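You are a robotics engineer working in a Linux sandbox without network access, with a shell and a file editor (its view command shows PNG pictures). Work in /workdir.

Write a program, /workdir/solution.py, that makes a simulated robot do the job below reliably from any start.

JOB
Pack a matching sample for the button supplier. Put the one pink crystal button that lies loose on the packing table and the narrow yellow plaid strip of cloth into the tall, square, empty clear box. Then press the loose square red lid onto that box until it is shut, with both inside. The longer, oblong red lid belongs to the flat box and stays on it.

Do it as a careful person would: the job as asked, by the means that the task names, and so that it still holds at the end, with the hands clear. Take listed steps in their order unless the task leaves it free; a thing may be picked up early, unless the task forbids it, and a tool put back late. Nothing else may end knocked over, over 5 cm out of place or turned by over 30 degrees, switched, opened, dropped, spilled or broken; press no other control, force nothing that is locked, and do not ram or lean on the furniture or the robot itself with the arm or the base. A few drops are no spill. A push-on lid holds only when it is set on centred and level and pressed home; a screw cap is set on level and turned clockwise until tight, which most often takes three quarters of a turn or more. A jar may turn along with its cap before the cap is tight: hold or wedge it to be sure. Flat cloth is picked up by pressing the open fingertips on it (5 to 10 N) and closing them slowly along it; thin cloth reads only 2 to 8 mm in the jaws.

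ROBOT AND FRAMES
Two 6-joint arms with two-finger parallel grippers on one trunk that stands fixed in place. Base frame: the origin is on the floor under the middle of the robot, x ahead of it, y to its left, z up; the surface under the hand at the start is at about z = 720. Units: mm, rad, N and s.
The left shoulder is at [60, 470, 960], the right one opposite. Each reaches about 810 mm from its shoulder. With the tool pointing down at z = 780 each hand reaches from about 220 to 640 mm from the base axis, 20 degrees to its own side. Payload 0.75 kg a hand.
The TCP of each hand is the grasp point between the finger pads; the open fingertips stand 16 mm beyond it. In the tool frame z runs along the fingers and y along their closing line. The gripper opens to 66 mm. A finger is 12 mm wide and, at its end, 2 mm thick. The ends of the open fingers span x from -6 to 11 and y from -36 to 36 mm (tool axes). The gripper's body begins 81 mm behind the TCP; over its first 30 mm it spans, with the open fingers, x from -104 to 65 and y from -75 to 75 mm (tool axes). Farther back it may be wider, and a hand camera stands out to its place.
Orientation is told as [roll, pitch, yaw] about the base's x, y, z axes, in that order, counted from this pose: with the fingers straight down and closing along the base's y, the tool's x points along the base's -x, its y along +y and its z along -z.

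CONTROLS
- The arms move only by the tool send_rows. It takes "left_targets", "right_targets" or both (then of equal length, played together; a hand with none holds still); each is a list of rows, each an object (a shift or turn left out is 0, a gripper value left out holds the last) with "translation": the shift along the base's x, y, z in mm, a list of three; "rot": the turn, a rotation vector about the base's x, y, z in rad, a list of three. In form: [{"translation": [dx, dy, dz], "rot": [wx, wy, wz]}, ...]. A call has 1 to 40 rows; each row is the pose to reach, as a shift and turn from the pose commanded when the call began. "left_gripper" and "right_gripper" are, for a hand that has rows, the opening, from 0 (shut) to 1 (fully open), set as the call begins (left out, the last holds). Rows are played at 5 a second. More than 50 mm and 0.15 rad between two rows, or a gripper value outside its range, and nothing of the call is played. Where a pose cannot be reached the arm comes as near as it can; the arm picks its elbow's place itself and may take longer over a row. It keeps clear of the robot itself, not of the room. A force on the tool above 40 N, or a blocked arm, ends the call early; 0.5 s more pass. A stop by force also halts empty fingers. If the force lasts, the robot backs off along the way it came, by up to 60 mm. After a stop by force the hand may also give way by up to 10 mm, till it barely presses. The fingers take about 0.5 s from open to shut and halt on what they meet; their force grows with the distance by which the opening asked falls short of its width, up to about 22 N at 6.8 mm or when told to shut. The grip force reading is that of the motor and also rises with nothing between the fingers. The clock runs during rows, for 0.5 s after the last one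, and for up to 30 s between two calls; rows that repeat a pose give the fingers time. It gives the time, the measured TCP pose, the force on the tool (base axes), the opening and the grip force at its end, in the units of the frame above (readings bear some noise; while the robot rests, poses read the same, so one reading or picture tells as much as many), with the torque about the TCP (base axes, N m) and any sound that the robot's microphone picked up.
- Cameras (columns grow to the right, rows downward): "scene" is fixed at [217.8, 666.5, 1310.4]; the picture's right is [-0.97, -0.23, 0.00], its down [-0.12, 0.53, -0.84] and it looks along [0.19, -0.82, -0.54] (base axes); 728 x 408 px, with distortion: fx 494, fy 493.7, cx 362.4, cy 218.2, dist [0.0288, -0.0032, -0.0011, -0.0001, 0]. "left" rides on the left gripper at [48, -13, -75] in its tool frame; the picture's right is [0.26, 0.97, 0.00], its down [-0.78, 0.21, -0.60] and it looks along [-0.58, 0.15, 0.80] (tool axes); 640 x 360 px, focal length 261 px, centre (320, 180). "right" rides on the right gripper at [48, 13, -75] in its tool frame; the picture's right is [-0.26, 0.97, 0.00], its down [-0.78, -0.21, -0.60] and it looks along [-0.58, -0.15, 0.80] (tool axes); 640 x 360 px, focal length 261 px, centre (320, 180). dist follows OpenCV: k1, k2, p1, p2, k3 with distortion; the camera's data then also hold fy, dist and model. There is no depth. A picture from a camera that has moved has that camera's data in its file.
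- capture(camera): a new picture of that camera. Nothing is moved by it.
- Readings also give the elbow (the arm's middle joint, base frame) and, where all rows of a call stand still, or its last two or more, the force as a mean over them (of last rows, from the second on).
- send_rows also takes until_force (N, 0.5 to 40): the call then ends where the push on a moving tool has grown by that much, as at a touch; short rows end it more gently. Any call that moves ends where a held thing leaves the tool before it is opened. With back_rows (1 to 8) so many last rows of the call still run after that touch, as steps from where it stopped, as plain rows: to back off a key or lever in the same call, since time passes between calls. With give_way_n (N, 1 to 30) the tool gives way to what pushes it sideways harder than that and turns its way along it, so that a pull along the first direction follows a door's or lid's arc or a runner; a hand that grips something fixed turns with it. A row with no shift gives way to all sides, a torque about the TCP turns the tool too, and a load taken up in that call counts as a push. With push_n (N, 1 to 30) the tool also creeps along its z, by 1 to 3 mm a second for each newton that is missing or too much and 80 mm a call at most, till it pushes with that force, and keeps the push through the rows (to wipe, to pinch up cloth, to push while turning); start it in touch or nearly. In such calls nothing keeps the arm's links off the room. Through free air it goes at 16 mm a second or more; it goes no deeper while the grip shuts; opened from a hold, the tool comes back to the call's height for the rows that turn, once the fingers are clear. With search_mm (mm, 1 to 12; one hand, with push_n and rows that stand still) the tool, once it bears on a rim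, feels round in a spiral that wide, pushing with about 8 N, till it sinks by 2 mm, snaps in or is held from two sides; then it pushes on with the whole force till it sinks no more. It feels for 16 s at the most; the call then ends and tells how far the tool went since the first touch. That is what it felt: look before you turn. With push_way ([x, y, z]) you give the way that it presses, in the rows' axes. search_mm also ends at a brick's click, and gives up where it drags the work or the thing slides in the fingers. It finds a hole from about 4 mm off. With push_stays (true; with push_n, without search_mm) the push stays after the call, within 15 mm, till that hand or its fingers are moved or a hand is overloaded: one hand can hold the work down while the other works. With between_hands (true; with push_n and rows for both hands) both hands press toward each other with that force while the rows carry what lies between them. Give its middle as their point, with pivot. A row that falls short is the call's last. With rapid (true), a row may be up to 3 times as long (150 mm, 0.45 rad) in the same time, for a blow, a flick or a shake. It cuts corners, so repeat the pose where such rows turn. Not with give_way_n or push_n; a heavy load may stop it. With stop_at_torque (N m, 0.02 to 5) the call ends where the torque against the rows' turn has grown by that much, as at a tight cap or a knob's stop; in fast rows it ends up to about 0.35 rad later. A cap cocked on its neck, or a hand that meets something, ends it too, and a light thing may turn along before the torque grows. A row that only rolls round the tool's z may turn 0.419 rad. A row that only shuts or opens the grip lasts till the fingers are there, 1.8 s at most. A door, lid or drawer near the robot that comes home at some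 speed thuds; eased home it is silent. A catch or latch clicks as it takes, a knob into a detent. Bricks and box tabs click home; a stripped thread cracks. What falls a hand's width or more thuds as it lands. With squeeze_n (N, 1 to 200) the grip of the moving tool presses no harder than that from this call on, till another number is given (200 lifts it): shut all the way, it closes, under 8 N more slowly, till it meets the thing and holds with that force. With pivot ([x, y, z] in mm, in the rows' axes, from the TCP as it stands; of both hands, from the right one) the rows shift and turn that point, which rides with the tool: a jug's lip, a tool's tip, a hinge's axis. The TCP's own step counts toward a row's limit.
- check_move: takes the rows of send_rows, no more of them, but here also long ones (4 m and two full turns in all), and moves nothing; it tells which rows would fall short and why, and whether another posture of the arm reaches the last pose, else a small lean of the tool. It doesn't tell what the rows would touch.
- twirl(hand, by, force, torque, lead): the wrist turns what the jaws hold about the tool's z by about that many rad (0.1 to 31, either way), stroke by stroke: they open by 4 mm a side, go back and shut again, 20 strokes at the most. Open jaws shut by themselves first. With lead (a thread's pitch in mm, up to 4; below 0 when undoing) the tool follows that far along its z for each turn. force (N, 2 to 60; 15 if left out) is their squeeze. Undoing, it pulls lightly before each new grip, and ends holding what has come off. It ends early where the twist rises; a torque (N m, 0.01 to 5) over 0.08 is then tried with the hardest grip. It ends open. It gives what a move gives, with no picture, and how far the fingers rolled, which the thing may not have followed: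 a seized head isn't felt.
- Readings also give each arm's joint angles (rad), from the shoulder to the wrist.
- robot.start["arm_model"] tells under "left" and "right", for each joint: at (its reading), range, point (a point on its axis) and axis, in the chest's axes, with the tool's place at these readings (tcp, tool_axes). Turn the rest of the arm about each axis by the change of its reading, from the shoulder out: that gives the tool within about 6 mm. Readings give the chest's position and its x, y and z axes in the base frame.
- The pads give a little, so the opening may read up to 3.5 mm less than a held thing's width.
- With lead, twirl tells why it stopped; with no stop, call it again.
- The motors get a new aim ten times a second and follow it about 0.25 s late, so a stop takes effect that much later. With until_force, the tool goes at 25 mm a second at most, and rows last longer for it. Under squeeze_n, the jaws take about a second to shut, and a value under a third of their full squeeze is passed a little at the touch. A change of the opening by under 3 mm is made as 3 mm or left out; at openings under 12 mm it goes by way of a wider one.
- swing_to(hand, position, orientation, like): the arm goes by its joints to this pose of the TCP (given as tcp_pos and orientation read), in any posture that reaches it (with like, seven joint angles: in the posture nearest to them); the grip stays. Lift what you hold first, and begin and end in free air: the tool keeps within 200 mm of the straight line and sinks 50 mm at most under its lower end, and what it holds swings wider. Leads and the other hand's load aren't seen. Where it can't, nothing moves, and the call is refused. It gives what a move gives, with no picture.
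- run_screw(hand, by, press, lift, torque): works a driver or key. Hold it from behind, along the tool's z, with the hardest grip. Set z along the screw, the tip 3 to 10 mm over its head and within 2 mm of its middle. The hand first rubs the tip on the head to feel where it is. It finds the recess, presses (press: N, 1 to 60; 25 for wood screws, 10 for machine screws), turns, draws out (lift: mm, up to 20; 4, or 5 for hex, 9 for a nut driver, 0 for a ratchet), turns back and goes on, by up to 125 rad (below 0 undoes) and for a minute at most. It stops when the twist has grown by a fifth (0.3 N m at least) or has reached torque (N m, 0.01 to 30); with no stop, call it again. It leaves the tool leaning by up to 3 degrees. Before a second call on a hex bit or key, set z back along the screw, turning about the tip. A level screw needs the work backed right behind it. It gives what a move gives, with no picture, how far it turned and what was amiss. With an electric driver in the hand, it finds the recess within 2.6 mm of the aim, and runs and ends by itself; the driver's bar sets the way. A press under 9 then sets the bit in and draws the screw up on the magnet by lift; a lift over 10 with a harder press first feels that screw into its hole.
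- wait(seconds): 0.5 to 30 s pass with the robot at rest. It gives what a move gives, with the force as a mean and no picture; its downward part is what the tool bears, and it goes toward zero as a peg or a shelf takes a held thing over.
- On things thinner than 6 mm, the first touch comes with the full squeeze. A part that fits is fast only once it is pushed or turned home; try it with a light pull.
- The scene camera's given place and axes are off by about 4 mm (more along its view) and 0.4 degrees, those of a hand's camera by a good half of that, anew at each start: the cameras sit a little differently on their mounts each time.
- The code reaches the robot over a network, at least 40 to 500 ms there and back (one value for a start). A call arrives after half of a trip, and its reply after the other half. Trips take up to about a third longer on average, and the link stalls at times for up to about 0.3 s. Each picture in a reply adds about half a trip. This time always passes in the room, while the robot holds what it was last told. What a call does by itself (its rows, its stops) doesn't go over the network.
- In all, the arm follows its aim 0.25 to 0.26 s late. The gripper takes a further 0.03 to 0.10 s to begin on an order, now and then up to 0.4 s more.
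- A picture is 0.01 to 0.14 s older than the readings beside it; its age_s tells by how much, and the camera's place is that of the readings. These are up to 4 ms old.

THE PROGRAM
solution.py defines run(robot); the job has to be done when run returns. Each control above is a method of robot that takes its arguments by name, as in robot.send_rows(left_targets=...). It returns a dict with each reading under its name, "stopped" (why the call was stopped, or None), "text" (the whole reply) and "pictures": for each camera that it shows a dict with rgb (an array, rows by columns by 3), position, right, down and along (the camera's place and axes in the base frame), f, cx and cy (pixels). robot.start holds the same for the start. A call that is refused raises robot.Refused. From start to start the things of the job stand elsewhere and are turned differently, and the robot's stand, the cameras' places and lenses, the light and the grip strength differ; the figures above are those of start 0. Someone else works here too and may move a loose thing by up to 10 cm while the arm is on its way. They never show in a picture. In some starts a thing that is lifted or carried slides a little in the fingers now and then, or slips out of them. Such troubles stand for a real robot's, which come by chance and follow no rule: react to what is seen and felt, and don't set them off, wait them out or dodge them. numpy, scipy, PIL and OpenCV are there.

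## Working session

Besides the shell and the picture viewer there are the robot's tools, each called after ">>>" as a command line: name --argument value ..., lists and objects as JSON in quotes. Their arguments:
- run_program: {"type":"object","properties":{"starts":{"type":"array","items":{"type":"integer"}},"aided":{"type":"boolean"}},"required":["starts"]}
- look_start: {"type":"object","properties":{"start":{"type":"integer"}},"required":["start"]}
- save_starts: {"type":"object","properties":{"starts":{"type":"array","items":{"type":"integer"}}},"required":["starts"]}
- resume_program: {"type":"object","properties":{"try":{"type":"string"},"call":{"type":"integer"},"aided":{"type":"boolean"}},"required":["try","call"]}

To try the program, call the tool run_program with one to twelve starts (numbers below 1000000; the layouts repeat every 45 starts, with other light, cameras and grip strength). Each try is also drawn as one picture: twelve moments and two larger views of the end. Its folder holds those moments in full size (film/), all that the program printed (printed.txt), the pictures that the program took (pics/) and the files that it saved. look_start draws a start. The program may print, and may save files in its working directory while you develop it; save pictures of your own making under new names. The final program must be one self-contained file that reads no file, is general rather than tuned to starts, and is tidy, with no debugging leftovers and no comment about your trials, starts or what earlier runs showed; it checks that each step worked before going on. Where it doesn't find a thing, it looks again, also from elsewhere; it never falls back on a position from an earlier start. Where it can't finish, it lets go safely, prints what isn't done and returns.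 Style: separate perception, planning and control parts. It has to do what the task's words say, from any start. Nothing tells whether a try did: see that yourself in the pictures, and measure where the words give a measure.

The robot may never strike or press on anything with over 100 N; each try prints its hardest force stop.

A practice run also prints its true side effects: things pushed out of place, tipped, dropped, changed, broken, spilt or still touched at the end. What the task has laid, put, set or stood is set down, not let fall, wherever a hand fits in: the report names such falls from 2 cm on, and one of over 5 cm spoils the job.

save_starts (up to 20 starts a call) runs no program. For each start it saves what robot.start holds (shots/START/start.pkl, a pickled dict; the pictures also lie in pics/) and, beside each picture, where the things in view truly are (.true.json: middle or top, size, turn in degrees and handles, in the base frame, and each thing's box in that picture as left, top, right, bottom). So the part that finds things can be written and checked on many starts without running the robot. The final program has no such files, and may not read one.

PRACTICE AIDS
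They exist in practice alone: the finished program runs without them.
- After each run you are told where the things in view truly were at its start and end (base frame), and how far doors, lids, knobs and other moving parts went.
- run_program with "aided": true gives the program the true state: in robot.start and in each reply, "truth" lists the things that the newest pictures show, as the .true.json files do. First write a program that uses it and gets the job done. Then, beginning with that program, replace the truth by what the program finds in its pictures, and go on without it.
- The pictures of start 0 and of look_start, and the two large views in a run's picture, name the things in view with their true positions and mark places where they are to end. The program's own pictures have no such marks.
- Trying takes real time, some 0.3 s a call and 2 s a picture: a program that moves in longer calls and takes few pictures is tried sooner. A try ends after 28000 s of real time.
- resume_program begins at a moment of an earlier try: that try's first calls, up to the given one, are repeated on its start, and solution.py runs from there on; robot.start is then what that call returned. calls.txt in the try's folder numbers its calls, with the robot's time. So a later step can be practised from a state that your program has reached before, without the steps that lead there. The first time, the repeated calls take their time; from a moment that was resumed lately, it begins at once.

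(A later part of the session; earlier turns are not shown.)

```bash
cd /workdir; sed -n 520,1010p solution.py
```

```text
            self._reset(side + " joints", np.array([1.2, 1.5, 1.5, 2.5, 2.5, 2.5]) * DEGREE)
        for camera in self.CAMERAS:
            data = start["pictures"][camera]
            pose = from_axes([data["right"], data["down"], data["along"]], data["position"])
            if camera in SIDES:
                pose = invert(chains[camera].hand(joints[camera])) @ pose
            self.state[camera] = pose
            self._reset(camera, np.repeat([1.7, 0.25 * DEGREE] if camera in SIDES else [5, 0.4 * DEGREE], 3))

    def _span(self, block):
        first = 6 * self.BLOCKS.index(block)
        return slice(first, first + 6)

    def _reset(self, block, deviations):
        span = self._span(block)
        self.covariance[span, :] = self.covariance[:, span] = 0
        self.covariance[span, span] = np.diag(np.square(deviations))

    def _locate(self, name, joints, state):
        """The pose of a camera or thing, and its twist in the base frame for each filter entry."""
        pose, slopes = state[name], np.zeros((6, len(self.covariance)))
        side = name if name in SIDES else self.holder.get(name)
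        if side:
            hand, slopes[:, self._span(side + " joints")] = self.chains[side].chain(
                joints[side] + state[side + " joints"])
            pose = hand @ pose
        slopes[:, self._span(name)] = adjoint(pose)
        if name in self.CAMERAS:
            pose = pose @ state["jitter"]
            slopes[:, self._span("jitter")] = adjoint(pose)
        return pose, slopes

    def _view(self, picture, name, state):
        camera, camera_slopes = self._locate(picture.camera, picture.joints, state)
        thing, thing_slopes = self._locate(name, picture.joints, state)
        return invert(camera) @ thing, adjoint(invert(thing)) @ (thing_slopes - camera_slopes)

    def _corrected(self, change):
        return {block: value + change[self._span(block)] if value.ndim == 1
                else value @ from_twist(change[self._span(block)]) for block, value in self.state.items()}

    def snapshot(self):
        return dict(self.state), dict(self.holder), self.covariance.copy()

    def restore(self, snapshot):
        self.state, self.holder, self.covariance = (part.copy() for part in snapshot)

    def offsets(self, side):
        return self.state[side + " joints"]

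    def knows(self, name):
        return name in self.state

    def pose(self, name):
        """A thing's pose: in the base frame, or in the frame of the hand that holds it."""
        return self.state[name]

    def camera(self, picture):
        return self._locate(picture.camera, picture.joints, self.state)[0]

    def put(self, name, pose, across, height, tilt, yaw, holder=None):
        """Starts a thing's estimate afresh, with these standard deviations."""
        self.state[name], self.holder[name] = pose, holder
        self._reset(name, [across, across, height, tilt * DEGREE, tilt * DEGREE, yaw * DEGREE])

    def loosen(self, name):
        """Allows for a nudge to a thing that stands on the table."""
        if self.knows(name):
            self.put(name, self.state[name], 5, 0.5, 0.2, 3)

    def settle_lid(self):
        """A lid that seems low and nearly level lies flat on the table: on its back, or on its tabs."""
        lid = self.state["lid"]
        if lid[2, 3] < TABLE + 32 and tilt_of(lid) < 15 * DEGREE:
            height = np.clip(lid[2, 3], TABLE + LID_ON_BACK, TABLE + LID_ON_TABS)
            self.put("lid", upright(*lid[:2, 3], height, yaw_of(lid)), 8, 5, 1.5, 4)

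    def forget(self, name):
        self.state.pop(name, None)
        self.holder.pop(name, None)

    def begin(self, picture):
        """Allows for the sag that changes with the posture and for each picture's own error."""
        for side in SIDES:
            travel = np.abs(picture.joints[side] - self.last_joints[side]).max()
            span = self._span(side + " joints")
            self.covariance[span, span] += np.eye(6) * travel * (0.12 * DEGREE) ** 2
        self.last_joints = picture.joints
        self.state["jitter"] = np.eye(4)
        self._reset("jitter", np.repeat([1.0, 0.15 * DEGREE], 3))

    def match(self, picture, name):
        def cover(error):
            if not self.knows(neighbour):
                return None
            change = self.covariance @ slopes.T @ np.linalg.solve(spread, error)
            return SHAPES[neighbour].hull, self._view(picture, neighbour, self._corrected(change))[0]

        view, slopes = self._view(picture, name, self.state)
        spread, neighbour = slopes @ self.covariance @ slopes.T, dict(zip(LIDS, LIDS[::-1])).get(name)
        return fit_outline(picture, SHAPES[name], view, spread, cover)

    def absorb(self, picture, name, fit):
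        change = np.zeros(len(self.covariance))
        for _ in range(3):
            view, slopes = self._view(picture, name, self._corrected(change))
            miss = to_twist(invert(fit.view) @ view) - slopes @ change
            link = self.covariance @ slopes.T
            gain = link @ np.linalg.inv(np.eye(6) + fit.information @ slopes @ link)
            change = gain @ (fit.gradient - fit.information @ miss)
        self.state = self._corrected(change)
        covariance = self.covariance - gain @ fit.information @ link.T
        self.covariance = (covariance + covariance.T) / 2

    def footprint(self, picture, name):
        return picture.footprint(SHAPES[name].hull, self._view(picture, name, self.state)[0])

    def bare_red(self, picture):
        """The share of the red at the lids that their estimates do not account for."""
        covered = [self.footprint(picture, name) for name in LIDS if self.knows(name)]
        red, _, bare = red_areas(picture, np.any(covered, axis=0))
        return bare / max(red + bare, 1)

    def track(self, picture, name, coverage=0.0):
        """Refines a thing's pose from a picture; False if it does not show where expected."""
        fit = self.match(picture, name) if self.knows(name) else None
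        if not is_sound(fit) or fit.coverage < coverage or name == "oblong lid" and fit.support < 0.9:
            return False
        saved = self.snapshot()
        self.absorb(picture, name, fit)
        if name in LIDS and not self.holder.get("lid") and self.bare_red(picture) > 0.11:
            self.restore(saved)
            return False
        return True

    def glimpsed(self, picture, name):
        """Whether the little that a picture can show of a thing's outline is where it should be."""
        fit = self.match(picture, name)
        return fit is not None and fit.support > 0.85 and fit.surprise < 10

    def candidates(self, picture, name):
        """Rough poses, best first, at which a thing may stand in a picture."""
        camera, shape = self.camera(picture), SHAPES[name]
        rests = shape.rests + LEANING * (name == "lid" and self.lid_may_lean)
        found = islice(distinct(sweep(picture, camera, shape, rests)), 12 if len(rests) < 100 else 18)
        return [pose for pose in found if name != "box" or looks_empty(picture, camera, pose)]

    def assume(self, name, pose):
        """Starts a thing's estimate from a rough pose, keeping to the side that was called its front."""
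        if self.knows(name) and not self.holder[name]:
            step = SHAPES[name].symmetry
            pose = pose @ turn(z=step * round((yaw_of(self.pose(name)) - yaw_of(pose)) / step))
        self.put(name, pose, 15, *SHAPES[name].freedom, 6)

    def _try_pose(self, picture, name, pose):
        """Where a thing would be found from a rough pose, and its fit; the filter stays as it is."""
        saved = self.snapshot()
        for lid in LIDS:
            self.forget(lid)
        self.assume(name, pose)
        fit = self.match(picture, name)
        if fit is not None:
            self.absorb(picture, name, fit)
            pose = self.pose(name)
        self.restore(saved)
        return pose, fit

    def _trials(self, picture, name):
        """The poses at which a thing may stand in a picture, each with its fit."""
        for pose in self.candidates(picture, name):
            for _ in range(3):
                pose, fit = self._try_pose(picture, name, pose)
                if fit is None or fit.support > 0.9 and fit.coverage > 0.7:
                    break
            if fit is not None:
                yield pose, fit

    def _box_guesses(self, picture):
        """A box that shows plainly but does not stand on the table means that the filter is too sure of itself."""
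        trials = list(self._trials(picture, "box"))
        surprise = min([fit.surprise for _, fit in trials if fit.coverage > 0.8], default=0)
        if surprise > 10:
            self.covariance *= surprise
            trials = list(self._trials(picture, "box"))
        return [{"box": pose} for pose, fit in sorted(trials, key=lambda trial: -trial[1].coverage) if is_sound(fit)]

    def _lid_guesses(self, picture):
        """Both lids are sought together, as either can hide or mimic the other: the pair must fill the red."""
        def options(name):
            return [({name: pose}, picture.footprint(SHAPES[name].hull, fit.view), fit.coverage - 0.01 * fit.surprise)
                    for pose, fit in self._trials(picture, name) if is_sound(fit) or name != "lid"]

        lids, oblongs = options("lid"), options("oblong lid")
        if self.knows("oblong lid"):
            oblongs.append(({}, self.footprint(picture, "oblong lid"), 1.0))
        guesses = []
        for (lid, covered, edges), (oblong, also_covered, more_edges) in product(lids, [*oblongs, ({}, False, 0.0)]):
            red, other, bare = red_areas(picture, covered | also_covered)
            guesses.append(((red - other / 2 - bare) * (1 + 0.6 * edges + 0.1 * more_edges), {**lid, **oblong}))
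        return [guess for _, guess in sorted(guesses, key=lambda guess: -guess[0])]

    def find(self, picture, name):
        """Searches a whole picture for the lid or the box and starts its estimate anew; False if it is not there."""
        guesses = self._lid_guesses(picture) if name == "lid" else self._box_guesses(picture)
        saved = self.snapshot()
        for guess in guesses[:3]:
            for thing, pose in guess.items():
                self.assume(thing, pose)
            if self.track(picture, name, coverage=0.45):
                if "oblong lid" in guess:
                    self.track(picture, "oblong lid")
                return True
            self.restore(saved)
        return False


def looks_empty(picture, camera, box):
    """Tells the box from the clear tubs that are full of buttons."""
    steps = np.linspace(-42, 42, 22)
    floor = np.array([[(x, y, z) for x, y in product(steps, steps)] for z in (5.0, 50.0)])
    pixels = picture.project(transform(invert(camera) @ box, floor))
    packed = (picture.features["yellow"] > 0.1) | (picture.features["pink"] > 0.1)
    counted = sample(~(picture.is_dark | picture.is_red | packed), pixels) > 0.9
    return counted.any() and sample(picture.is_plain & picture.is_smooth, pixels)[counted].mean() > 0.6


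def coloured_patches(picture, camera, mask, height):
    """The middle and area of each patch of a mask that lies in the work area, on a level plane."""
    for contour in cv2.findContours(mask.astype(np.uint8), cv2.RETR_EXTERNAL, cv2.CHAIN_APPROX_NONE)[0]:
        if len(contour) < 6:
            continue
        corners = picture.cast(camera, cv2.convexHull(contour).astype(float), height)
        moments = cv2.moments(corners[:, :2].astype(np.float32))
        if moments["m00"] > 1:
            middle = np.array([moments["m10"] / moments["m00"], moments["m01"] / moments["m00"], height])
            if all(low < value < high for value, (low, high) in zip(middle, WORK_AREA)):
                yield middle, moments["m00"]


def find_red(picture, camera):
    """The middles of the red patches that are large enough to hold a lid, largest first."""
    patches = sorted(coloured_patches(picture, camera, picture.is_red, TABLE + 60), key=lambda patch: -patch[1])
    return [middle for middle, area in patches if area > 2000]


def find_button(picture, camera, expected=None, height=TABLE + 2.6):
    """The middle of the pink button that lies by itself on a smooth ground, or None."""
    pink, best = picture.features["pink"] > 0.13, (0.83, None)
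    ignored = picture.is_dark | picture.is_red | (picture.features["yellow"] > 0.1)
    counted = cv2.dilate(ignored.astype(np.uint8), np.ones((5, 5))) == 0
    radius = np.hypot(*np.mgrid[-40:41, -40:41])
    for middle, area in coloured_patches(picture, camera, pink, height):
        if 55 < area < 260:
            around = (radius > 13) & (radius < 40) & (picture.top_view(camera, counted, middle, height, 40) > 0.9)
            if around.sum() > 1200:
                smooth = picture.top_view(camera, picture.is_smooth & ~pink, middle, height, 40)
                score = smooth[around].mean() - 0.08 * abs(np.log(area / 130))
                if expected is not None and np.linalg.norm(middle - expected) < 60:
                    score += 0.3
                if score > best[0]:
                    best = score, middle
    return best[1]


Strip = namedtuple("Strip", "middle points depth")


def find_strip(picture, camera, height=TABLE + 1):
    """The yellow plaid strip: its middle, its points, and a map of their distance from its edge."""
    yellow = picture.features["yellow"]
    joined = cv2.morphologyEx((yellow > 0.2).astype(np.uint8), cv2.MORPH_CLOSE, np.ones((5, 5)))
    disc, half, best = cv2.getStructuringElement(cv2.MORPH_ELLIPSE, (13, 13)), 85, (200, None)
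    for middle, area in coloured_patches(picture, camera, joined, height):
        if not 120 < area < 7000:
            continue
        colour, plain, smooth = (picture.top_view(camera, image, middle, height, half)
                                 for image in (yellow, picture.is_plain, picture.is_smooth))
        cloth = cv2.morphologyEx((colour > 0.2).astype(np.uint8), cv2.MORPH_CLOSE, disc) & (plain < 0.5)
        labels = cv2.connectedComponents(cv2.dilate(cloth, disc))[1] * cloth
        if not labels.any():
            continue
        cloth = (labels == np.bincount(labels[labels > 0]).argmax()).astype(np.uint8)
        around = cv2.dilate(cloth, disc, iterations=3) > cv2.dilate(cloth, disc)
        merit = np.percentile(colour[cloth > 0], 75) + 0.4 * np.mean((plain * smooth)[around])
        if best[0] < cloth.sum() < 3000 and merit > 0.47:
            cells = np.argwhere(cloth)[::5]
            points = np.c_[cells - half, np.zeros(len(cells))] + middle
            best = cloth.sum(), Strip(middle, points, cv2.distanceTransform(cloth, cv2.DIST_L2, 5))
    return best[1]


# ======================================================================================
# Planning
# ======================================================================================

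Prism = namedtuple("Prism", "pose half_x half_y radius top")
PLATFORM = Prism(shift(-328), 500, 900, 1, 835)  # the plate that the arms stand on
LONGEST_STRETCH = 577.0                          # from the shoulder to the wrist
TRAVEL_HEIGHT = TABLE + 135                      # fingertips clear everything on the table
HANDY_PLACE = (320.0, 0.0)                       # where both hands reach best
AIM = np.array([0.0, -0.27, 0.963])              # a hand camera's line of sight past the fingers


def outline_distance(prism, points):
    """How far points lie outside a prism's outline, seen from above."""
    local = np.abs(transform(invert(prism.pose), points)[..., :2])
    excess = local - [prism.half_x - prism.radius, prism.half_y - prism.radius]
    return np.linalg.norm(np.maximum(excess, 0), axis=-1) + np.minimum(excess.max(axis=-1), 0) - prism.radius


def hand_points(opening):
    """Points on the fingers, the rail and the cameras, in the hand's frame."""
    sections = ((0, -5, 5, 2), (-16, -10, 9, 8), (-40, -19, 17, 15), (-66, -30, 26, 25), (-96, -26, 20, 26))
    points = [(x, sign * (opening / 2 + y), z) for z, back, front, thick in sections
              for x, y, sign in product((back, front), (0, thick), (1, -1))]
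    points += product((-35, 25), (-76, -38, 0, 38, 76), (-96, -116))
    points += product((40, 62), (-25, 0, 25), (-89, -110))
    points += product((-116, -90, -60), (-22, 22), (-113, -156))
    return np.array(points, float)


def hand_pose(position, yaw, lean=0.0, toward=0.0):
    """Fingers down and turned by yaw, then leant so that they point a little toward a bearing."""
    return shift(*position) @ turn(lean * np.sin(toward), -lean * np.cos(toward)) @ turn(z=yaw) @ DOWN


def backed_off(pose, distance):
    return pose @ shift(z=-distance)


def edge_grip(edge, flip, out, height, lean=0.0, along=0.0):
    """The hand astride one of the four edges of a square thing, in that thing's frame."""
    return turn(z=edge * np.pi / 2) @ shift(along, out, height) @ turn(y=-lean) @ turn(z=flip * np.pi) @ DOWN


def room_needed(grasp, opening):
    """Points, low enough to meet the box, that the hand passes on its way into a grasp."""
    points = np.vstack([transform(backed_off(grasp, back), hand_points(opening)) for back in (0, 45)])
    return points[points[:, 2] < TABLE + BOX_HEIGHT + 7]


def box_prism(box):
    return Prism(box, 62, 62, 27, TABLE + BOX_HEIGHT + 8)


class Planner:
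    """Chooses hand poses and the box's path from the estimates; it moves nothing."""

    def __init__(self, chains, world):
        self.chains, self.world = chains, world

    def obstacles(self, *names):
        sizes = {"box": (60, 60, 26, BOX_HEIGHT), "lid": (63, 63, 28, 17), "oblong lid": (86, 50, 29, 10)}
        prisms = []
        for name in names or sizes:
            if self.world.knows(name) and not self.world.holder[name]:
                pose, (*plan, height) = self.world.pose(name), sizes[name]
                prisms.append(Prism(upright(*pose[:3, 3], yaw_of(pose)), *plan, pose[2, 3] + height))
        return prisms

    def clearance(self, pose, opening, obstacles):
        points = transform(pose, hand_points(opening))
        return min(np.maximum(outline_distance(prism, points), points[:, 2] - prism.top).min()
                   for prism in [PLATFORM, *obstacles])

    def may_fit(self, side, pose, opening, obstacles, margin):
        stretch = self.chains[side].stretch(pose)
        return 200 < stretch < LONGEST_STRETCH and self.clearance(pose, opening, obstacles) > margin

    def fits(self, side, pose, opening=66, obstacles=(), margin=5):
        return self.may_fit(side, pose, opening, obstacles, margin) and self.chains[side].posture(pose) is not None

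    def nearer_side(self, point):
        return min(SIDES, key=lambda side: self.chains[side].range_to(point))

    def parking(self, side):
        return hand_pose([290, 400 if side == "left" else -400, 1000], 0.0)

    def waiting(self, side, height):
        """Where a laden hand keeps out of the other one's way: low over the table."""
        point = [320, 300 if side == "left" else -220, height]
        return hand_pose(point, self.chains[side].bearing(point))

    def eased(self, side, pose):
        """The pose, leant outward as little as brings it into reach."""
        bearing = self.chains[side].bearing(pose[:3, 3])
        for lean in np.arange(0, 50, 4) * DEGREE:
            leant = placed_at(turn(lean * np.sin(bearing), -lean * np.cos(bearing)) @ pose, pose[:3, 3])
            if self.chains[side].stretch(leant) < LONGEST_STRETCH:
                break
        return leant

    def at_height(self, side, pose, height):
        return self.eased(side, placed_at(pose, [*pose[:2, 3], height]))

    def aimed(self, side, target, distance, attitude):
        """The hand, in this attitude, placed so that its camera sees a point clear of the fingers."""
        mount = self.world.pose(side)
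        return placed_at(attitude, target - attitude[:3, :3] @ transform(mount, AIM * distance))

    def viewpoint(self, side, target, distance=300, roll=0.0, sway=0.0):
        """A reachable pose from which the hand's camera looks down on a point, or None."""
        bearing = self.chains[side].bearing(target)
        for lean, share, farther in product(np.arange(0, 50, 8) * DEGREE, (1, 0.6, 0), (0, 50)):
            attitude = turn(sway * np.cos(bearing), sway * np.sin(bearing)) @ hand_pose(
                [0, 0, 0], bearing + share * roll, lean, bearing)
            pose = self.aimed(side, target, distance + farther, attitude)
            if pose[2, 3] > TRAVEL_HEIGHT - 10 and self.fits(side, pose, 66, self.obstacles(), 25):
                return pose
        return None

    def lookout(self, side, box):
        """A viewpoint on the box that leaves the other hand room to work over it, or None."""
        target = box[:3, 3] + [0, 0, 75]
        inward = -np.sign(self.chains[side].shoulder[1]) * np.pi / 2
        room = [Prism(box, 185, 185, 185, 2000)]
        for distance, lean, share in product((390, 440, 490), np.array([24, 32, 40]) * DEGREE, (0.3, 0.7, 1, 0)):
            toward = inward + share * (self.chains[side].bearing(target) - inward)
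            pose = self.aimed(side, target, distance, hand_pose([0, 0, 0], toward, lean, toward))
            if pose[2, 3] > TRAVEL_HEIGHT and self.fits(side, pose, 66, room, 5):
                return pose
        return None

    def _first_grasp(self, options, opening):
        """Of (cost, side, pose) options at the table, the cheapest; at need one that the box is in the way of."""
        rooms = (self.obstacles(), 14), (self.obstacles(), 8), (self.obstacles("lid", "oblong lid"), 6)
        for (obstacles, margin), (_, side, pose) in product(rooms, sorted(options, key=lambda option: option[0])):
            if all(self.fits(side, backed_off(pose, back), opening, obstacles, margin) for back in (0, 45)):
                return side, pose
        return None, None

    def _leans(self, side, point):
        """(lean, bearing) pairs: upright, or leant outward, toward the robot or away from the box."""
        bearings = [self.chains[side].bearing(point), np.pi]
        if self.world.knows("box"):
            bearings.append(np.arctan2(*(self.world.pose("box")[:2, 3] - point[:2])[::-1]))
        return [(0.0, 0.0), *product(np.array([10, 18, 26, 34, 42]) * DEGREE, bearings)]

    def button_grasp(self, button, strip, opening):
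        """Both fingertips on the table beside the button and off the strip."""
        options = []
        for side in SIDES:
            bearing = self.chains[side].bearing(button)
            for (lean, toward), yaw in product(self._leans(side, button), np.arange(-12, 12) * 15 * DEGREE):
                pose = hand_pose(button, yaw, lean, toward)
                if abs(pose[2, 1]) > 0.06:
                    continue
                pose = pose @ shift(x=1.5 + np.clip(14 * pose[2, 0], -4, 4))
                pose[2, 3] = TABLE + 5 * abs(pose[2, 0])
                cost = lean / DEGREE + 4 * abs(wrap(yaw - bearing)) + 0.05 * self.chains[side].range_to(button)
                if strip is not None:
                    local = np.abs(transform(invert(pose), strip.points))
                    cost += 2 * np.sum((local[:, 0] < 7) & (local[:, 1] < opening / 2 + 5))
                options.append((cost, side, pose))
        return self._first_grasp(options, opening)

    def strip_grasp(self, strip, opening):
        """Both fingertips on the cloth, closing along it, where it will hang shortest."""
        half = len(strip.depth) // 2
        spots = strip.points[:, :2] - strip.middle[:2] + half
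        hang = np.linalg.norm(spots[:, None] - spots, axis=2).max(axis=1)
        steps = np.linspace(-1, 1, 9)[:, None] * (opening / 2 + 2)
        options = []
        for yaw in np.arange(-24, 24) * 7.5 * DEGREE:
            lines = spots[:, None] + steps * [-np.sin(yaw), np.cos(yaw)]
            depth = np.minimum(sample(strip.depth, lines[..., ::-1]), 6)
            merit = depth.min(axis=1) + depth.mean(axis=1) - 0.15 * hang
            spot = strip.points[np.argmax(merit)]
            for side, lean in product(SIDES, np.array([0, 10, -10, 20, -20, 32, -32]) * DEGREE):
                pose = hand_pose([*spot[:2], TABLE + 5 * abs(np.sin(lean))], yaw, lean, yaw)
                roll = wrap(yaw - self.chains[side].bearing(spot))
                cost = -8 * merit.max() + abs(lean) / DEGREE + 3 * abs(roll) + 0.05 * self.chains[side].range_to(spot)
                options.append((cost, side, pose))
        return self._first_grasp(options, opening)

    def off_the_platform(self, side, hand):
        """The low hand, moved ahead as far as is free, so that a button that drops cannot roll under the robot."""
        while hand[0, 3] < 335 and self.fits(side, shift(x=10) @ hand, 14, self.obstacles(), 16):
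            hand = shift(x=10) @ hand
        return hand

    def release_pose(self, side, box, hand, height):
        """The upright hand inside the box, turned as little as may be from how it is, or None."""
        bearing = self.chains[side].bearing(box[:3, 3])
        wanted = bearing + np.clip(wrap(yaw_of(hand @ invert(DOWN)) - bearing), -1.2, 1.2)
        yaws = yaw_of(box) + np.arange(8) * np.pi / 4
        for yaw in sorted(yaws, key=lambda yaw: abs(wrap(yaw - wanted))):
            pose = hand_pose([*box[:2, 3], TABLE + height], yaw)
            if self.fits(side, pose, 36, self.obstacles("lid", "oblong lid")):
                return pose
        return None
```

```bash
cd /workdir; sed -n 1010,1500p solution.py
```

```text
        return None

    def box_route(self, box, home, cost, obstacles, loose):
        """Poses along a free path to the spot of least cost, or None.

        The back of the table is cluttered, so there the path keeps in front of where the box has stood.
        """
        cells = np.stack(np.meshgrid(np.arange(240, 730, 5.0), np.arange(-220, 330, 5.0), indexing="ij"), axis=-1)
        cells = np.concatenate([cells, np.zeros_like(cells[..., :1])], axis=-1)
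        attitude = turn(z=yaw_of(box))
        rim = transform(attitude, rounded_ring(62, 62, 27, 0))[::2]
        x, y = cells[..., 0], cells[..., 1]
        room = 40 + np.max([400 - x, *(at[0, 3] - x - 0.6 * np.abs(at[1, 3] - y) for at in (box, home))], axis=0)
        for prism in obstacles:
            room = np.minimum(room, outline_distance(prism, cells[..., None, :] + rim).min(axis=-1))
        space = room.copy()
        if len(loose):
            gaps = outline_distance(box_prism(attitude), loose - cells[..., None, :]).min(axis=-1)
            room, space = np.minimum(room, gaps + 5), np.minimum(space, gaps - 25)

        def least_room(starts, ends):
            lines = starts[:, None] + np.linspace(0, 1, 40)[:, None] * (ends - starts)[:, None]
            return sample(room, (lines[..., 1::-1] - cells[0, 0, 1::-1]) / 5).min(axis=1)

        start = box[None, :3, 3] * [1, 1, 0]
        needed = min(10.0, least_room(start, start)[0] - 1)
        spots = cells.reshape(-1, 3)
        costs = cost(spots) + 8 * np.maximum(14 - space.ravel(), 0) + np.where(room.ravel() > 2, 0, np.inf)
        corners = np.vstack([start, cells[::5, ::5].reshape(-1, 3)])
        corners = corners[least_room(start, corners) > needed]
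        for index in np.argsort(costs)[:300]:
            goal = spots[index]
            free = corners[least_room(corners, goal[None]) > min(needed, room.flat[index] - 1)]
            if np.isfinite(costs[index]) and len(free):
                lengths = 1.01 * np.linalg.norm(free - start, axis=1) + np.linalg.norm(free - goal, axis=1)
                corner = free[np.argmin(lengths)]
                legs = [np.linspace(a, b, int(np.linalg.norm(b - a) / 12) + 2)[1:]
                        for a, b in ((start[0], corner), (corner, goal))]
                return [placed_at(box, [x, y, TABLE]) for x, y, _ in np.vstack([start, *legs])]
        return None

    def slide_grip(self, route, height, opening, obstacles):
        """The arm and edge grip that slide the box farthest along a route, and the part they cover."""
        travelled = np.cumsum([0] + [flat_distance(a, b) for a, b in zip(route, route[1:])])
        styles = [(lean * DEGREE, 0) for lean in (0, 18, -18, 28, -28, 36, -36)]
        styles += [(sign * 45 * DEGREE, -sign * along) for sign, along in product((1, -1), (0, 15))]
        options = []
        for side, edge, flip, (lean, along) in product(SIDES, range(4), range(2), styles):
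            grip = edge_grip(edge, flip, BOX_WALL, height(lean), lean, along)
            count = 0
            while count < len(route) and self.may_fit(side, route[count] @ grip, opening, obstacles, 8):
                count += 1
            if count > 1:
                stretch = max(self.chains[side].stretch(route[k] @ grip) for k in (0, count - 1))
                merit = travelled[count - 1] + 40 * (count == len(route)) - 30 * lean ** 2 - 0.2 * max(stretch - 540, 0)
                options.append((merit - 2 * (flip != (lean < 0)), side, grip, count))
        for _, side, grip, count in sorted(options, key=lambda option: -option[0]):
            poses = [backed_off(route[k] @ grip, back) for k, back in product((0, count - 1), (0, 45))]
            poses += [pose @ grip for pose in route[4:count - 1:4]]
            postures = [self.chains[side].posture(pose) for pose in poses]
            if all(joints is not None for joints in postures) and np.ptp([joints[5] for joints in postures]) < 2:
                return side, grip, route[:count]
        if options and len(route) > 7:
            return self.slide_grip(route[:len(route) // 2], height, opening, obstacles)
        return None, None, None

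    def lid_path(self, side, box, lid_in_hand, hand):
        """Hand poses that hook the tilted lid over a corner of the box, draw it across and level it."""
        to_hand = invert(lid_in_hand)
        bearing = self.chains[side].bearing(box[:3, 3])
        options = []
        for quarter, corner in product(range(4), product((1, -1), repeat=2)):
            low = np.array([*corner, 0]) / np.sqrt(2)
            if low @ to_hand[:3, 3] < 15:
                continue
            frame = box @ turn(z=quarter * np.pi / 2)
            stages = ((13, 137, 15), (13, 112, 15), (-9, 112, 15), (-13, 103, 8), (-17, 95, 1), (-19, 91, 0))
            lids = [frame @ shift(*(low * out + [0, 0, z])) @ turn(*np.cross([0, 0, tilt * DEGREE], low))
                    for out, z, tilt in stages]
            outward = -(frame[:3, :3] @ low)[:2] @ [np.cos(bearing), np.sin(bearing)]
            stretch = self.chains[side].stretch(lids[-1] @ to_hand)
            swing = np.linalg.norm(step_between(hand, lids[0] @ to_hand)[3:])
            cost = 0.02 * max(stretch - 520, 0) - outward + 0.15 * min(swing, 1)
            options.append((cost, [lid @ to_hand for lid in lids]))
        for _, poses in sorted(options, key=lambda option: option[0]):
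            if all(self.fits(side, poses[k], 22) for k in (0, 1, -1)):
                return poses
        return None

    def lid_grip(self, lid, box, opening, failed):
        """The hand and rim grip that suit the lid as it lies and, if may be, also serve to set it on.

        The lid may tip under a finger, so a grip that closes along the direction of a failed one comes last.
        """
        around = self.obstacles("oblong lid", "box")
        under = [prism for prism in around if outline_distance(prism, lid[:3, 3]) < 0 and prism.top > lid[2, 3] - 30]
        for likeness, lean in product((0.7, 2), np.array([0, 18, 30, 42]) * DEGREE):
            options = []
            for side, edge, flip, sign in product(SIDES, range(4), range(2), {lean, -lean}):
                grip = edge_grip(edge, flip, LID_RIM, LID_RECESS + 5 * np.sin(lean), sign)
                grasp = lid @ grip
                if (grasp[2, 2] < -0.62 and abs(grasp[:3, 1] @ failed) < likeness
                        and transform(grasp, hand_points(opening))[:, 2].min() > TABLE + 3
                        and all(self.fits(side, backed_off(grasp, back), opening, around, -1) for back in (0, 45))):
                    pressed = transform(lid, grip[:3, 3] * 0.8)
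                    cost = min([max(outline_distance(prism, pressed), -10) for prism in under], default=0)
                    cost += 3 * max(8 - self.clearance(grasp, opening, around), 0) * (not under)
                    chain, path = self.chains[side], self.lid_path(side, box, invert(grip), grasp)
                    roll = 100 if path is None else chain.posture(path[0])[5] - chain.posture(grasp)[5]
                    options.append((cost + abs(roll) + 0.05 * chain.stretch(grasp), side, grip))
            if options:
                return min(options, key=lambda option: option[0])[1:]
        return None, None

    def offering(self, side):
        """The level hand, midway between the arms, that holds the lid out to the other one."""
        inward = -np.sign(self.chains[side].shoulder[1]) * np.pi / 2
        return hand_pose([390, 0, TABLE + 280], 0.0, np.pi / 2, inward)

    def taking_grip(self, lid_in_giver):
        """The rim grip that faces the giving hand across the lid, in the lid's frame."""
        giver = invert(lid_in_giver)
        facing = giver @ turn(x=np.pi)
        grips = [edge_grip(edge, flip, LID_RIM, LID_RECESS) for edge, flip in product(range(4), range(2))]
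        return min(grips, key=lambda grip: np.linalg.norm(step_between(facing, grip) * np.repeat([1, 100], 3)))

    def off_the_way(self, points):
        """How far points lie from the line between the box and the place that both hands reach best."""
        way = np.linspace(self.world.pose("box")[:2, 3], HANDY_PLACE, 20)
        return np.linalg.norm(way - points[:, None, :2], axis=2).min()

    def free_spot(self, side, hand, load, loose):
        """A hand pose that sets a load, given in the hand's frame, on the bare table and out of the box's way."""
        options, rim = [], rounded_ring(62, 62, 28, 0)
        for x, y, quarter in product(np.arange(250, 520, 15), np.arange(-240, 320, 20), range(-1, 3)):
            spot = upright(x, y, TABLE, yaw_of(hand @ load) + quarter * np.pi / 2)
            room = min(outline_distance(prism, transform(spot, rim)).min() for prism in [PLATFORM, *self.obstacles()])
            if room > 12 and (y > -160 or x < 380) and np.all(np.linalg.norm(loose - spot[:3, 3], axis=1) > 70):
                pose, aside = spot @ invert(load), min(self.off_the_way(spot[None, :3, 3]), 210)
                cost = flat_distance(pose, hand) + 40 * abs(quarter) - 4 * min(room, 35) - 2 * aside
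                options.append((cost, side, pose))
        return self._first_grasp(options, 33)[1]


# ======================================================================================
# Control
# ======================================================================================

FULL_SQUEEZE = 200.0


class Mishap(Trouble):
    """Something went wrong that another try may put right."""


class OutOfReach(Mishap):
    """A move was not begun because the arm cannot make it."""


class Link:
    """The line to the robot: keeps the newest readings and what has been heard."""

    def __init__(self, robot):
        self.robot, self.reading, self.heard = robot, robot.start, ""
        self.white = {camera: table_white(data["rgb"]) for camera, data in robot.start["pictures"].items()}

    def dazzled(self, camera):
        """Whether a camera burns the table out, so that it can hardly make out clear things."""
        return self.white[camera].min() > 250

    def joints(self):
        return {side: np.array(self.reading[side + "_joint angles"])[Kinematics.JOINTS] for side in SIDES}

    def send(self, side, rows, opening, squeeze):
        """Plays rows; returns why they did not all run, or None."""
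        order = {side + "_targets": rows}
        if opening is not None:
            order.update({side + "_gripper": min(opening / 66, 1.0), "squeeze_n": squeeze})
        try:
            self.reading = self.robot.send_rows(**order)
        except self.robot.Refused as refusal:
            raise Mishap(f"a move was refused: {refusal}")
        self.heard += str(self.reading.get("heard") or "")
        return self.reading["stopped"] or ("out of reach" if "out of reach" in self.reading["text"] else None)

    def picture(self, camera):
        data = self.robot.capture(camera=camera)["pictures"][camera]
        return Picture(camera, data, self.joints(), self.white[camera])


class Arm:
    """Moves one hand to true poses, leading each joint by its sag and by its friction."""

    def __init__(self, side, link, chain, world):
        self.side, self.link, self.chain, self.world = side, link, chain, world
        self.command = self.aim = self._joints()
        self.direction = np.zeros(6)
        self.sag = -self._lead(self.command)

    def _lead(self, joints):
        """What a command must add for friction and for the arm's weight, which both grow with the reach."""
        reach = self.chain.range_to(transform(self.chain.hand(joints), self.chain.WRIST)) / 1000
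        friction = np.array([0.15, 0.1 + 2.2 * reach, 0.35, 0.15, 0.25, 0.2])
        return (self.direction * friction - [0, 3.3 * reach, 0, 0, 0, 0]) * DEGREE

    def _joints(self):
        return self.link.joints()[self.side]

    def pose(self):
        return self.chain.hand(self._joints() + self.world.offsets(self.side))

    def aimed_pose(self):
        """Where the hand would be if it touched nothing."""
        return self.chain.hand(self.aim + self.world.offsets(self.side))

    def opening(self):
        return self.link.reading[self.side + "_opening"]

    def upward_force(self):
        return self.link.reading[self.side + "_force"][2]

    def _leg(self, start, goal, pace):
        """True joint angles along a straight line of the fingertips."""
        end = self.chain.posture(goal)
        if end is None:
            end = self.chain.solve(goal, start)
        if end is None or self.chain.stretch(goal) > 597 or np.abs(self.chain.within_range(end) - end).max() > 0.35:
            raise OutOfReach(f"the {self.side} hand cannot reach where it should go")
        first, swing = self.chain.hand(start), np.abs(end - start).max()
        count = int(max(np.linalg.norm(goal[:3, 3] - first[:3, 3]) / pace, swing / min(0.13, pace / 130))) + 1
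        for share in np.arange(1, count + 1) / count:
            between, pose = start + share * (end - start), blend(first, goal, share)
            if abs(end - start)[3:].max() > 1.2:
                pose = placed_at(self.chain.hand(between), pose[:3, 3])
            joints = self.chain.solve(pose, between) if self.chain.stretch(pose) < 597 else None
            yield self.chain.within_range(between if joints is None else joints)

    def _play(self, commands, opening=None, squeeze=FULL_SQUEEZE):
        poses = [self.chain.hand(self.command) @ invert(FINGERTIP)]
        reached = []
        for command in commands + commands[-1:]:
            last, pose = poses[-1], self.chain.hand(command) @ invert(FINGERTIP)
            step = step_between(last, pose)
            count = int(max(np.linalg.norm(step[:3]) / 48, np.linalg.norm(step[3:]) / 0.145)) + 1
            poses += [blend(last, pose, (k + 1) / count) for k in range(count)]
            reached += [command] * count
        for first in range(0, len(reached), 40):
            steps = [step_between(poses[first], pose) for pose in poses[first + 1:first + 41]]
            rows = [{"translation": step[:3].tolist(), "rot": step[3:].tolist()} for step in steps]
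            stop = self.link.send(self.side, rows, opening, squeeze)
            if stop:
                self.aim, self.direction = self._joints(), np.zeros(6)
                self.command = self.aim + self.sag + self._lead(self.aim)
                raise Mishap(f"the {self.side} hand was stopped: {stop}")
        self.command = commands[-1]

    def move(self, *goals, pace=35, opening=None, touching=False):
        """Goes through the poses at pace mm a row; returns the last one's miss, in base axes."""
        offsets = self.world.offsets(self.side)
        path = [(self.aim if touching else self._joints()) + offsets]
        for goal in goals:
            path += self._leg(path[-1], goal, pace)
        commands, anchor = [], path[0]
        for joints in path[1:]:
            moved = np.abs(joints - anchor) > 0.06 * DEGREE
            self.direction = np.where(moved, np.sign(joints - anchor), self.direction)
            anchor = np.where(moved, joints, anchor)
            commands.append(joints - offsets + self.sag + self._lead(joints))
        self._play(commands, opening)
        self.aim = path[-1] - offsets
        if not touching:
            self.aim = self._joints()
            self.sag = self.command - self.aim - self._lead(path[-1])
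        return self.pose()[:3, 3] - goals[-1][:3, 3]

    def grip(self, opening, squeeze=FULL_SQUEEZE):
        self._play([self.command], opening, squeeze)
        return self.opening()

    def pinch(self):
        """Shuts the fingers on an edge in two steps, so that they do not strike it; returns the opening."""
        self.grip(17)
        return self.grip(0)

    def approach(self, goal, stops, pace=12):
        """Comes in along the fingers, halting at these distances to learn the joints' lag."""
        for back in stops:
            miss = self.move(backed_off(goal, back), pace=min(pace, max(4, back / 2)))
            if miss[2] > 8:
                raise Mishap(f"the {self.side} hand met something on its way down")

    def touch_down(self, goal, force, deepest=15, normal=(0, 0, 1)):
        """Lowers the fingertips step by step until they press on a surface near a pose; False if they never do."""
        free, push = np.clip(self.upward_force(), 3, 8), 0.0
        for height in np.arange(6, -deepest - 12, -2):
            command, lighter = self.command, min(push, force)
            lag = self.move(shift(*np.multiply(height, normal)) @ goal, pace=4, touching=True) @ normal
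            push = self.upward_force() - free
            if push > force and lag > 1.2 or push > force + 8:
                if push > force + 3:
                    self._play([command + (self.command - command) * (force + 1 - lighter) / (push - lighter)])
                return True
            if height + lag < -deepest:
                break
        return False

    def withdraw(self, distance=45, pace=8):
        """Draws the hand back along its fingers, or straight up where that is out of reach."""
        pose = self.pose()
        goal = backed_off(pose, distance)
        self.move(goal if self.chain.stretch(goal) < 595 else shift(z=distance) @ pose, pace=pace)


# ======================================================================================
# The job
# ======================================================================================

# What a hand may carry: the openings that show it is held, and the heights at which it travels and rests.
Load = namedtuple("Load", "name least most carry_height rest_height")
BUTTON = Load("button", 2.8, 15.5, TABLE + 135, 4.0)
STRIP = Load("strip", 0.6, 9.0, TABLE + 175, 15.0)
LID = Load("lid", 8.0, 14.0, TABLE + 135, LID_ON_TABS)
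UPTURNED_LID = Load("lid", 1.2, 8.0, TABLE + 135, LID_ON_BACK)
NO_POINTS = np.empty((0, 3))
TRIES = 5
PACKING_RANGE = 560.0  # the box's greatest distance from the shoulder of the arm that fills it
LID_RANGE = 565.0      # and from that of the arm that shuts it


def other_side(side):
    return SIDES[1 - SIDES.index(side)]


class Job:
    """The steps of the job; each one looks, plans, moves and checks, and may be tried again."""

    def __init__(self, robot):
        self.link = Link(robot)
        self.chains = {side: Kinematics(robot.start, side) for side in SIDES}
        self.world = World(robot.start, self.chains, self.link.joints())
        self.planner = Planner(self.chains, self.world)
        self.arms = {side: Arm(side, self.link, self.chains[side], self.world) for side in SIDES}
        self.parked, self.calibrated = set(), set()
        self.loose = {"button": None, "strip": None}
        self.packed, self.shut, self.cocked = set(), False, False
        self.held, self.let_go_at, self.failed_pinch = None, {}, np.zeros(3)
        self.box_home, self.troubles = None, []

    # ---- moving about

    def travel(self, side, goal, height=TRAVEL_HEIGHT, **options):
        """Rises above everything, crosses over and comes down to a pose."""
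        arm, waypoints = self.arms[side], []
        here = arm.pose()
        self.parked.discard(side)
        if flat_distance(here, goal) > 25 or np.linalg.norm(step_between(here, goal)[3:]) > 0.3:
            for pose in (here, goal):
                if pose[2, 3] < height - 8:
                    above = backed_off(pose, min((height - pose[2, 3]) / -pose[2, 2], 60) * (pose[0, 3] < 270))
                    waypoints.append(self.planner.at_height(side, above, height))
        if waypoints and goal[2, 3] < height - 20:
            arm.move(*waypoints, **options)
            waypoints = []
        return arm.move(*waypoints, goal, **options)

    def park(self, side):
        if self.holding(side):
            height = self.held[1].carry_height
            self.travel(side, self.planner.waiting(side, height), height, pace=18)
        elif side not in self.parked:
            self.travel(side, self.planner.parking(side), pace=45, opening=66)
            self.parked.add(side)

    def park_both(self):
        for side in SIDES:
            self.park(side)

    def holding(self, side):
        return self.held is not None and self.held[0] == side

    def make_way(self, side):
        """Parks the other arm."""
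        self.park(other_side(side))

    # ---- looking

    def observe(self, camera, unobstructed=False):
        """Takes a picture and refines everything that shows in it; returns it and the names seen."""
        picture = self.link.picture(camera)
        if unobstructed:
            picture.take_dark_as_background()
        self.world.begin(picture)
        seen = {name for name in SHAPES if self.world.track(picture, name)}
        if seen:
            seen |= {name for name in set(SHAPES) - seen if self.world.track(picture, name)}
        return picture, seen

    def look_at(self, side, target, distance=300, roll=0.0, sway=0.0):
        side = other_side(side) if self.holding(side) else side
        pose = self.planner.viewpoint(side, target, distance, roll, sway)
        if pose is None:
            return None, set()
        self.make_way(side)
        try:
            self.travel(side, pose, opening=66)
        except OutOfReach:
            return None, set()
        return self.observe(side)

    def eye_for_box(self, side):
        """This hand, unless only the other one's camera can make out the open box."""
        swap = self.link.dazzled(side) and not self.link.dazzled(other_side(side)) and not self.shut
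        return other_side(side) if swap and self.held is None else side

    def overview(self):
        self.park_both()
        picture = self.link.picture("scene")
        self.world.begin(picture)
        return picture

    def search(self, side, guess, from_overview):
        """Hand pictures in which to seek a thing: at a guess, where the overview suggests, then all over."""
        def views():
            if guess is not None:
                yield side, guess, 300, 0.0
                yield side, guess, 380, 0.7
                yield other_side(side), guess, 340, 0.0
            for point in from_overview(self.overview())[:2]:
                yield self.planner.nearer_side(point) if side not in self.calibrated else side, point, 340, 0.0
            for x, y in product((450, 300, 580), (60, -120, 240)):
                point = np.array([x, y, TABLE + 30.0])
                yield self.planner.nearer_side(point), point, 400, 0.0

        for hand, point, distance, roll in views():
            picture, seen = self.look_at(hand, point, distance, roll)
            if picture is not None:
                yield picture, seen

    def middle_of(self, name):
        return transform(self.world.pose(name), SHAPES[name].hull.mean(axis=0) * (0.75 if name == "box" else 1))

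    def locate(self, name, side):
        """Measures the lid or the box with a hand's camera, searching if it is not where expected."""
        def suggestions(picture):
            if name == "lid":
                return find_red(picture, self.world.camera(picture))
            return [pose[:3, 3] + [0, 0, 45] for pose in self.world.candidates(picture, name)]

        guess = self.middle_of(name) if self.world.knows(name) else self.let_go_at.get(name)
        for picture, seen in self.search(side, guess, suggestions):
            if name in seen:
                return
            saved = self.world.snapshot()
            if self.world.find(picture, name) and (name != "lid" or self.confirm_lid(picture.camera)):
                return
            self.world.restore(saved)
            self.world.lid_may_lean |= name == "lid" and bool(self.calibrated)
        raise Trouble(f"the {name} was not found")

    def confirm_lid(self, side):
        """Whether a newly found lid also shows from two other sides."""
        sightings = 0
        for distance, roll, sway in ((290, -0.7, 0.35), (290, 0.7, -0.35), (340, 0.0, 0.0)):
            if sightings < 2:
                self.world.settle_lid()
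                sightings += "lid" in self.look_at(side, self.middle_of("lid"), distance, roll, sway)[1]
        return sightings == 2

    def calibrate(self, side, name):
        """Views a thing from several sides, which shows how far this arm's readings are off."""
        self.locate(name, side)
        for roll, sway, distance in ((-1.3, 0, 270), (0, 0.35, 260), (1.3, 0, 270), (0.3, -0.35, 330)):
            self.look_at(side, self.middle_of(name), distance, roll, sway)
        self.calibrated.add(side)

    def box_pose(self):
        """The box as last measured; once it is shut, its lid shows that best."""
        box = self.world.pose("box")
        if self.shut:
            lid = self.world.pose("lid")
            return upright(*lid[:2, 3], TABLE, yaw_of(box) + wrap(yaw_of(lid) - yaw_of(box), np.pi / 2))
        return upright(*box[:2, 3], TABLE, yaw_of(box))

    def box_mark(self):
        """The shape by which the box is measured."""
        return "lid" if self.shut else "box"

    def expect_box(self, box):
        """After a touch the box, with its lid if shut, is known only roughly."""
        self.world.put("box", box, 5, 0.3, 0.1, 3)
        if self.shut:
```

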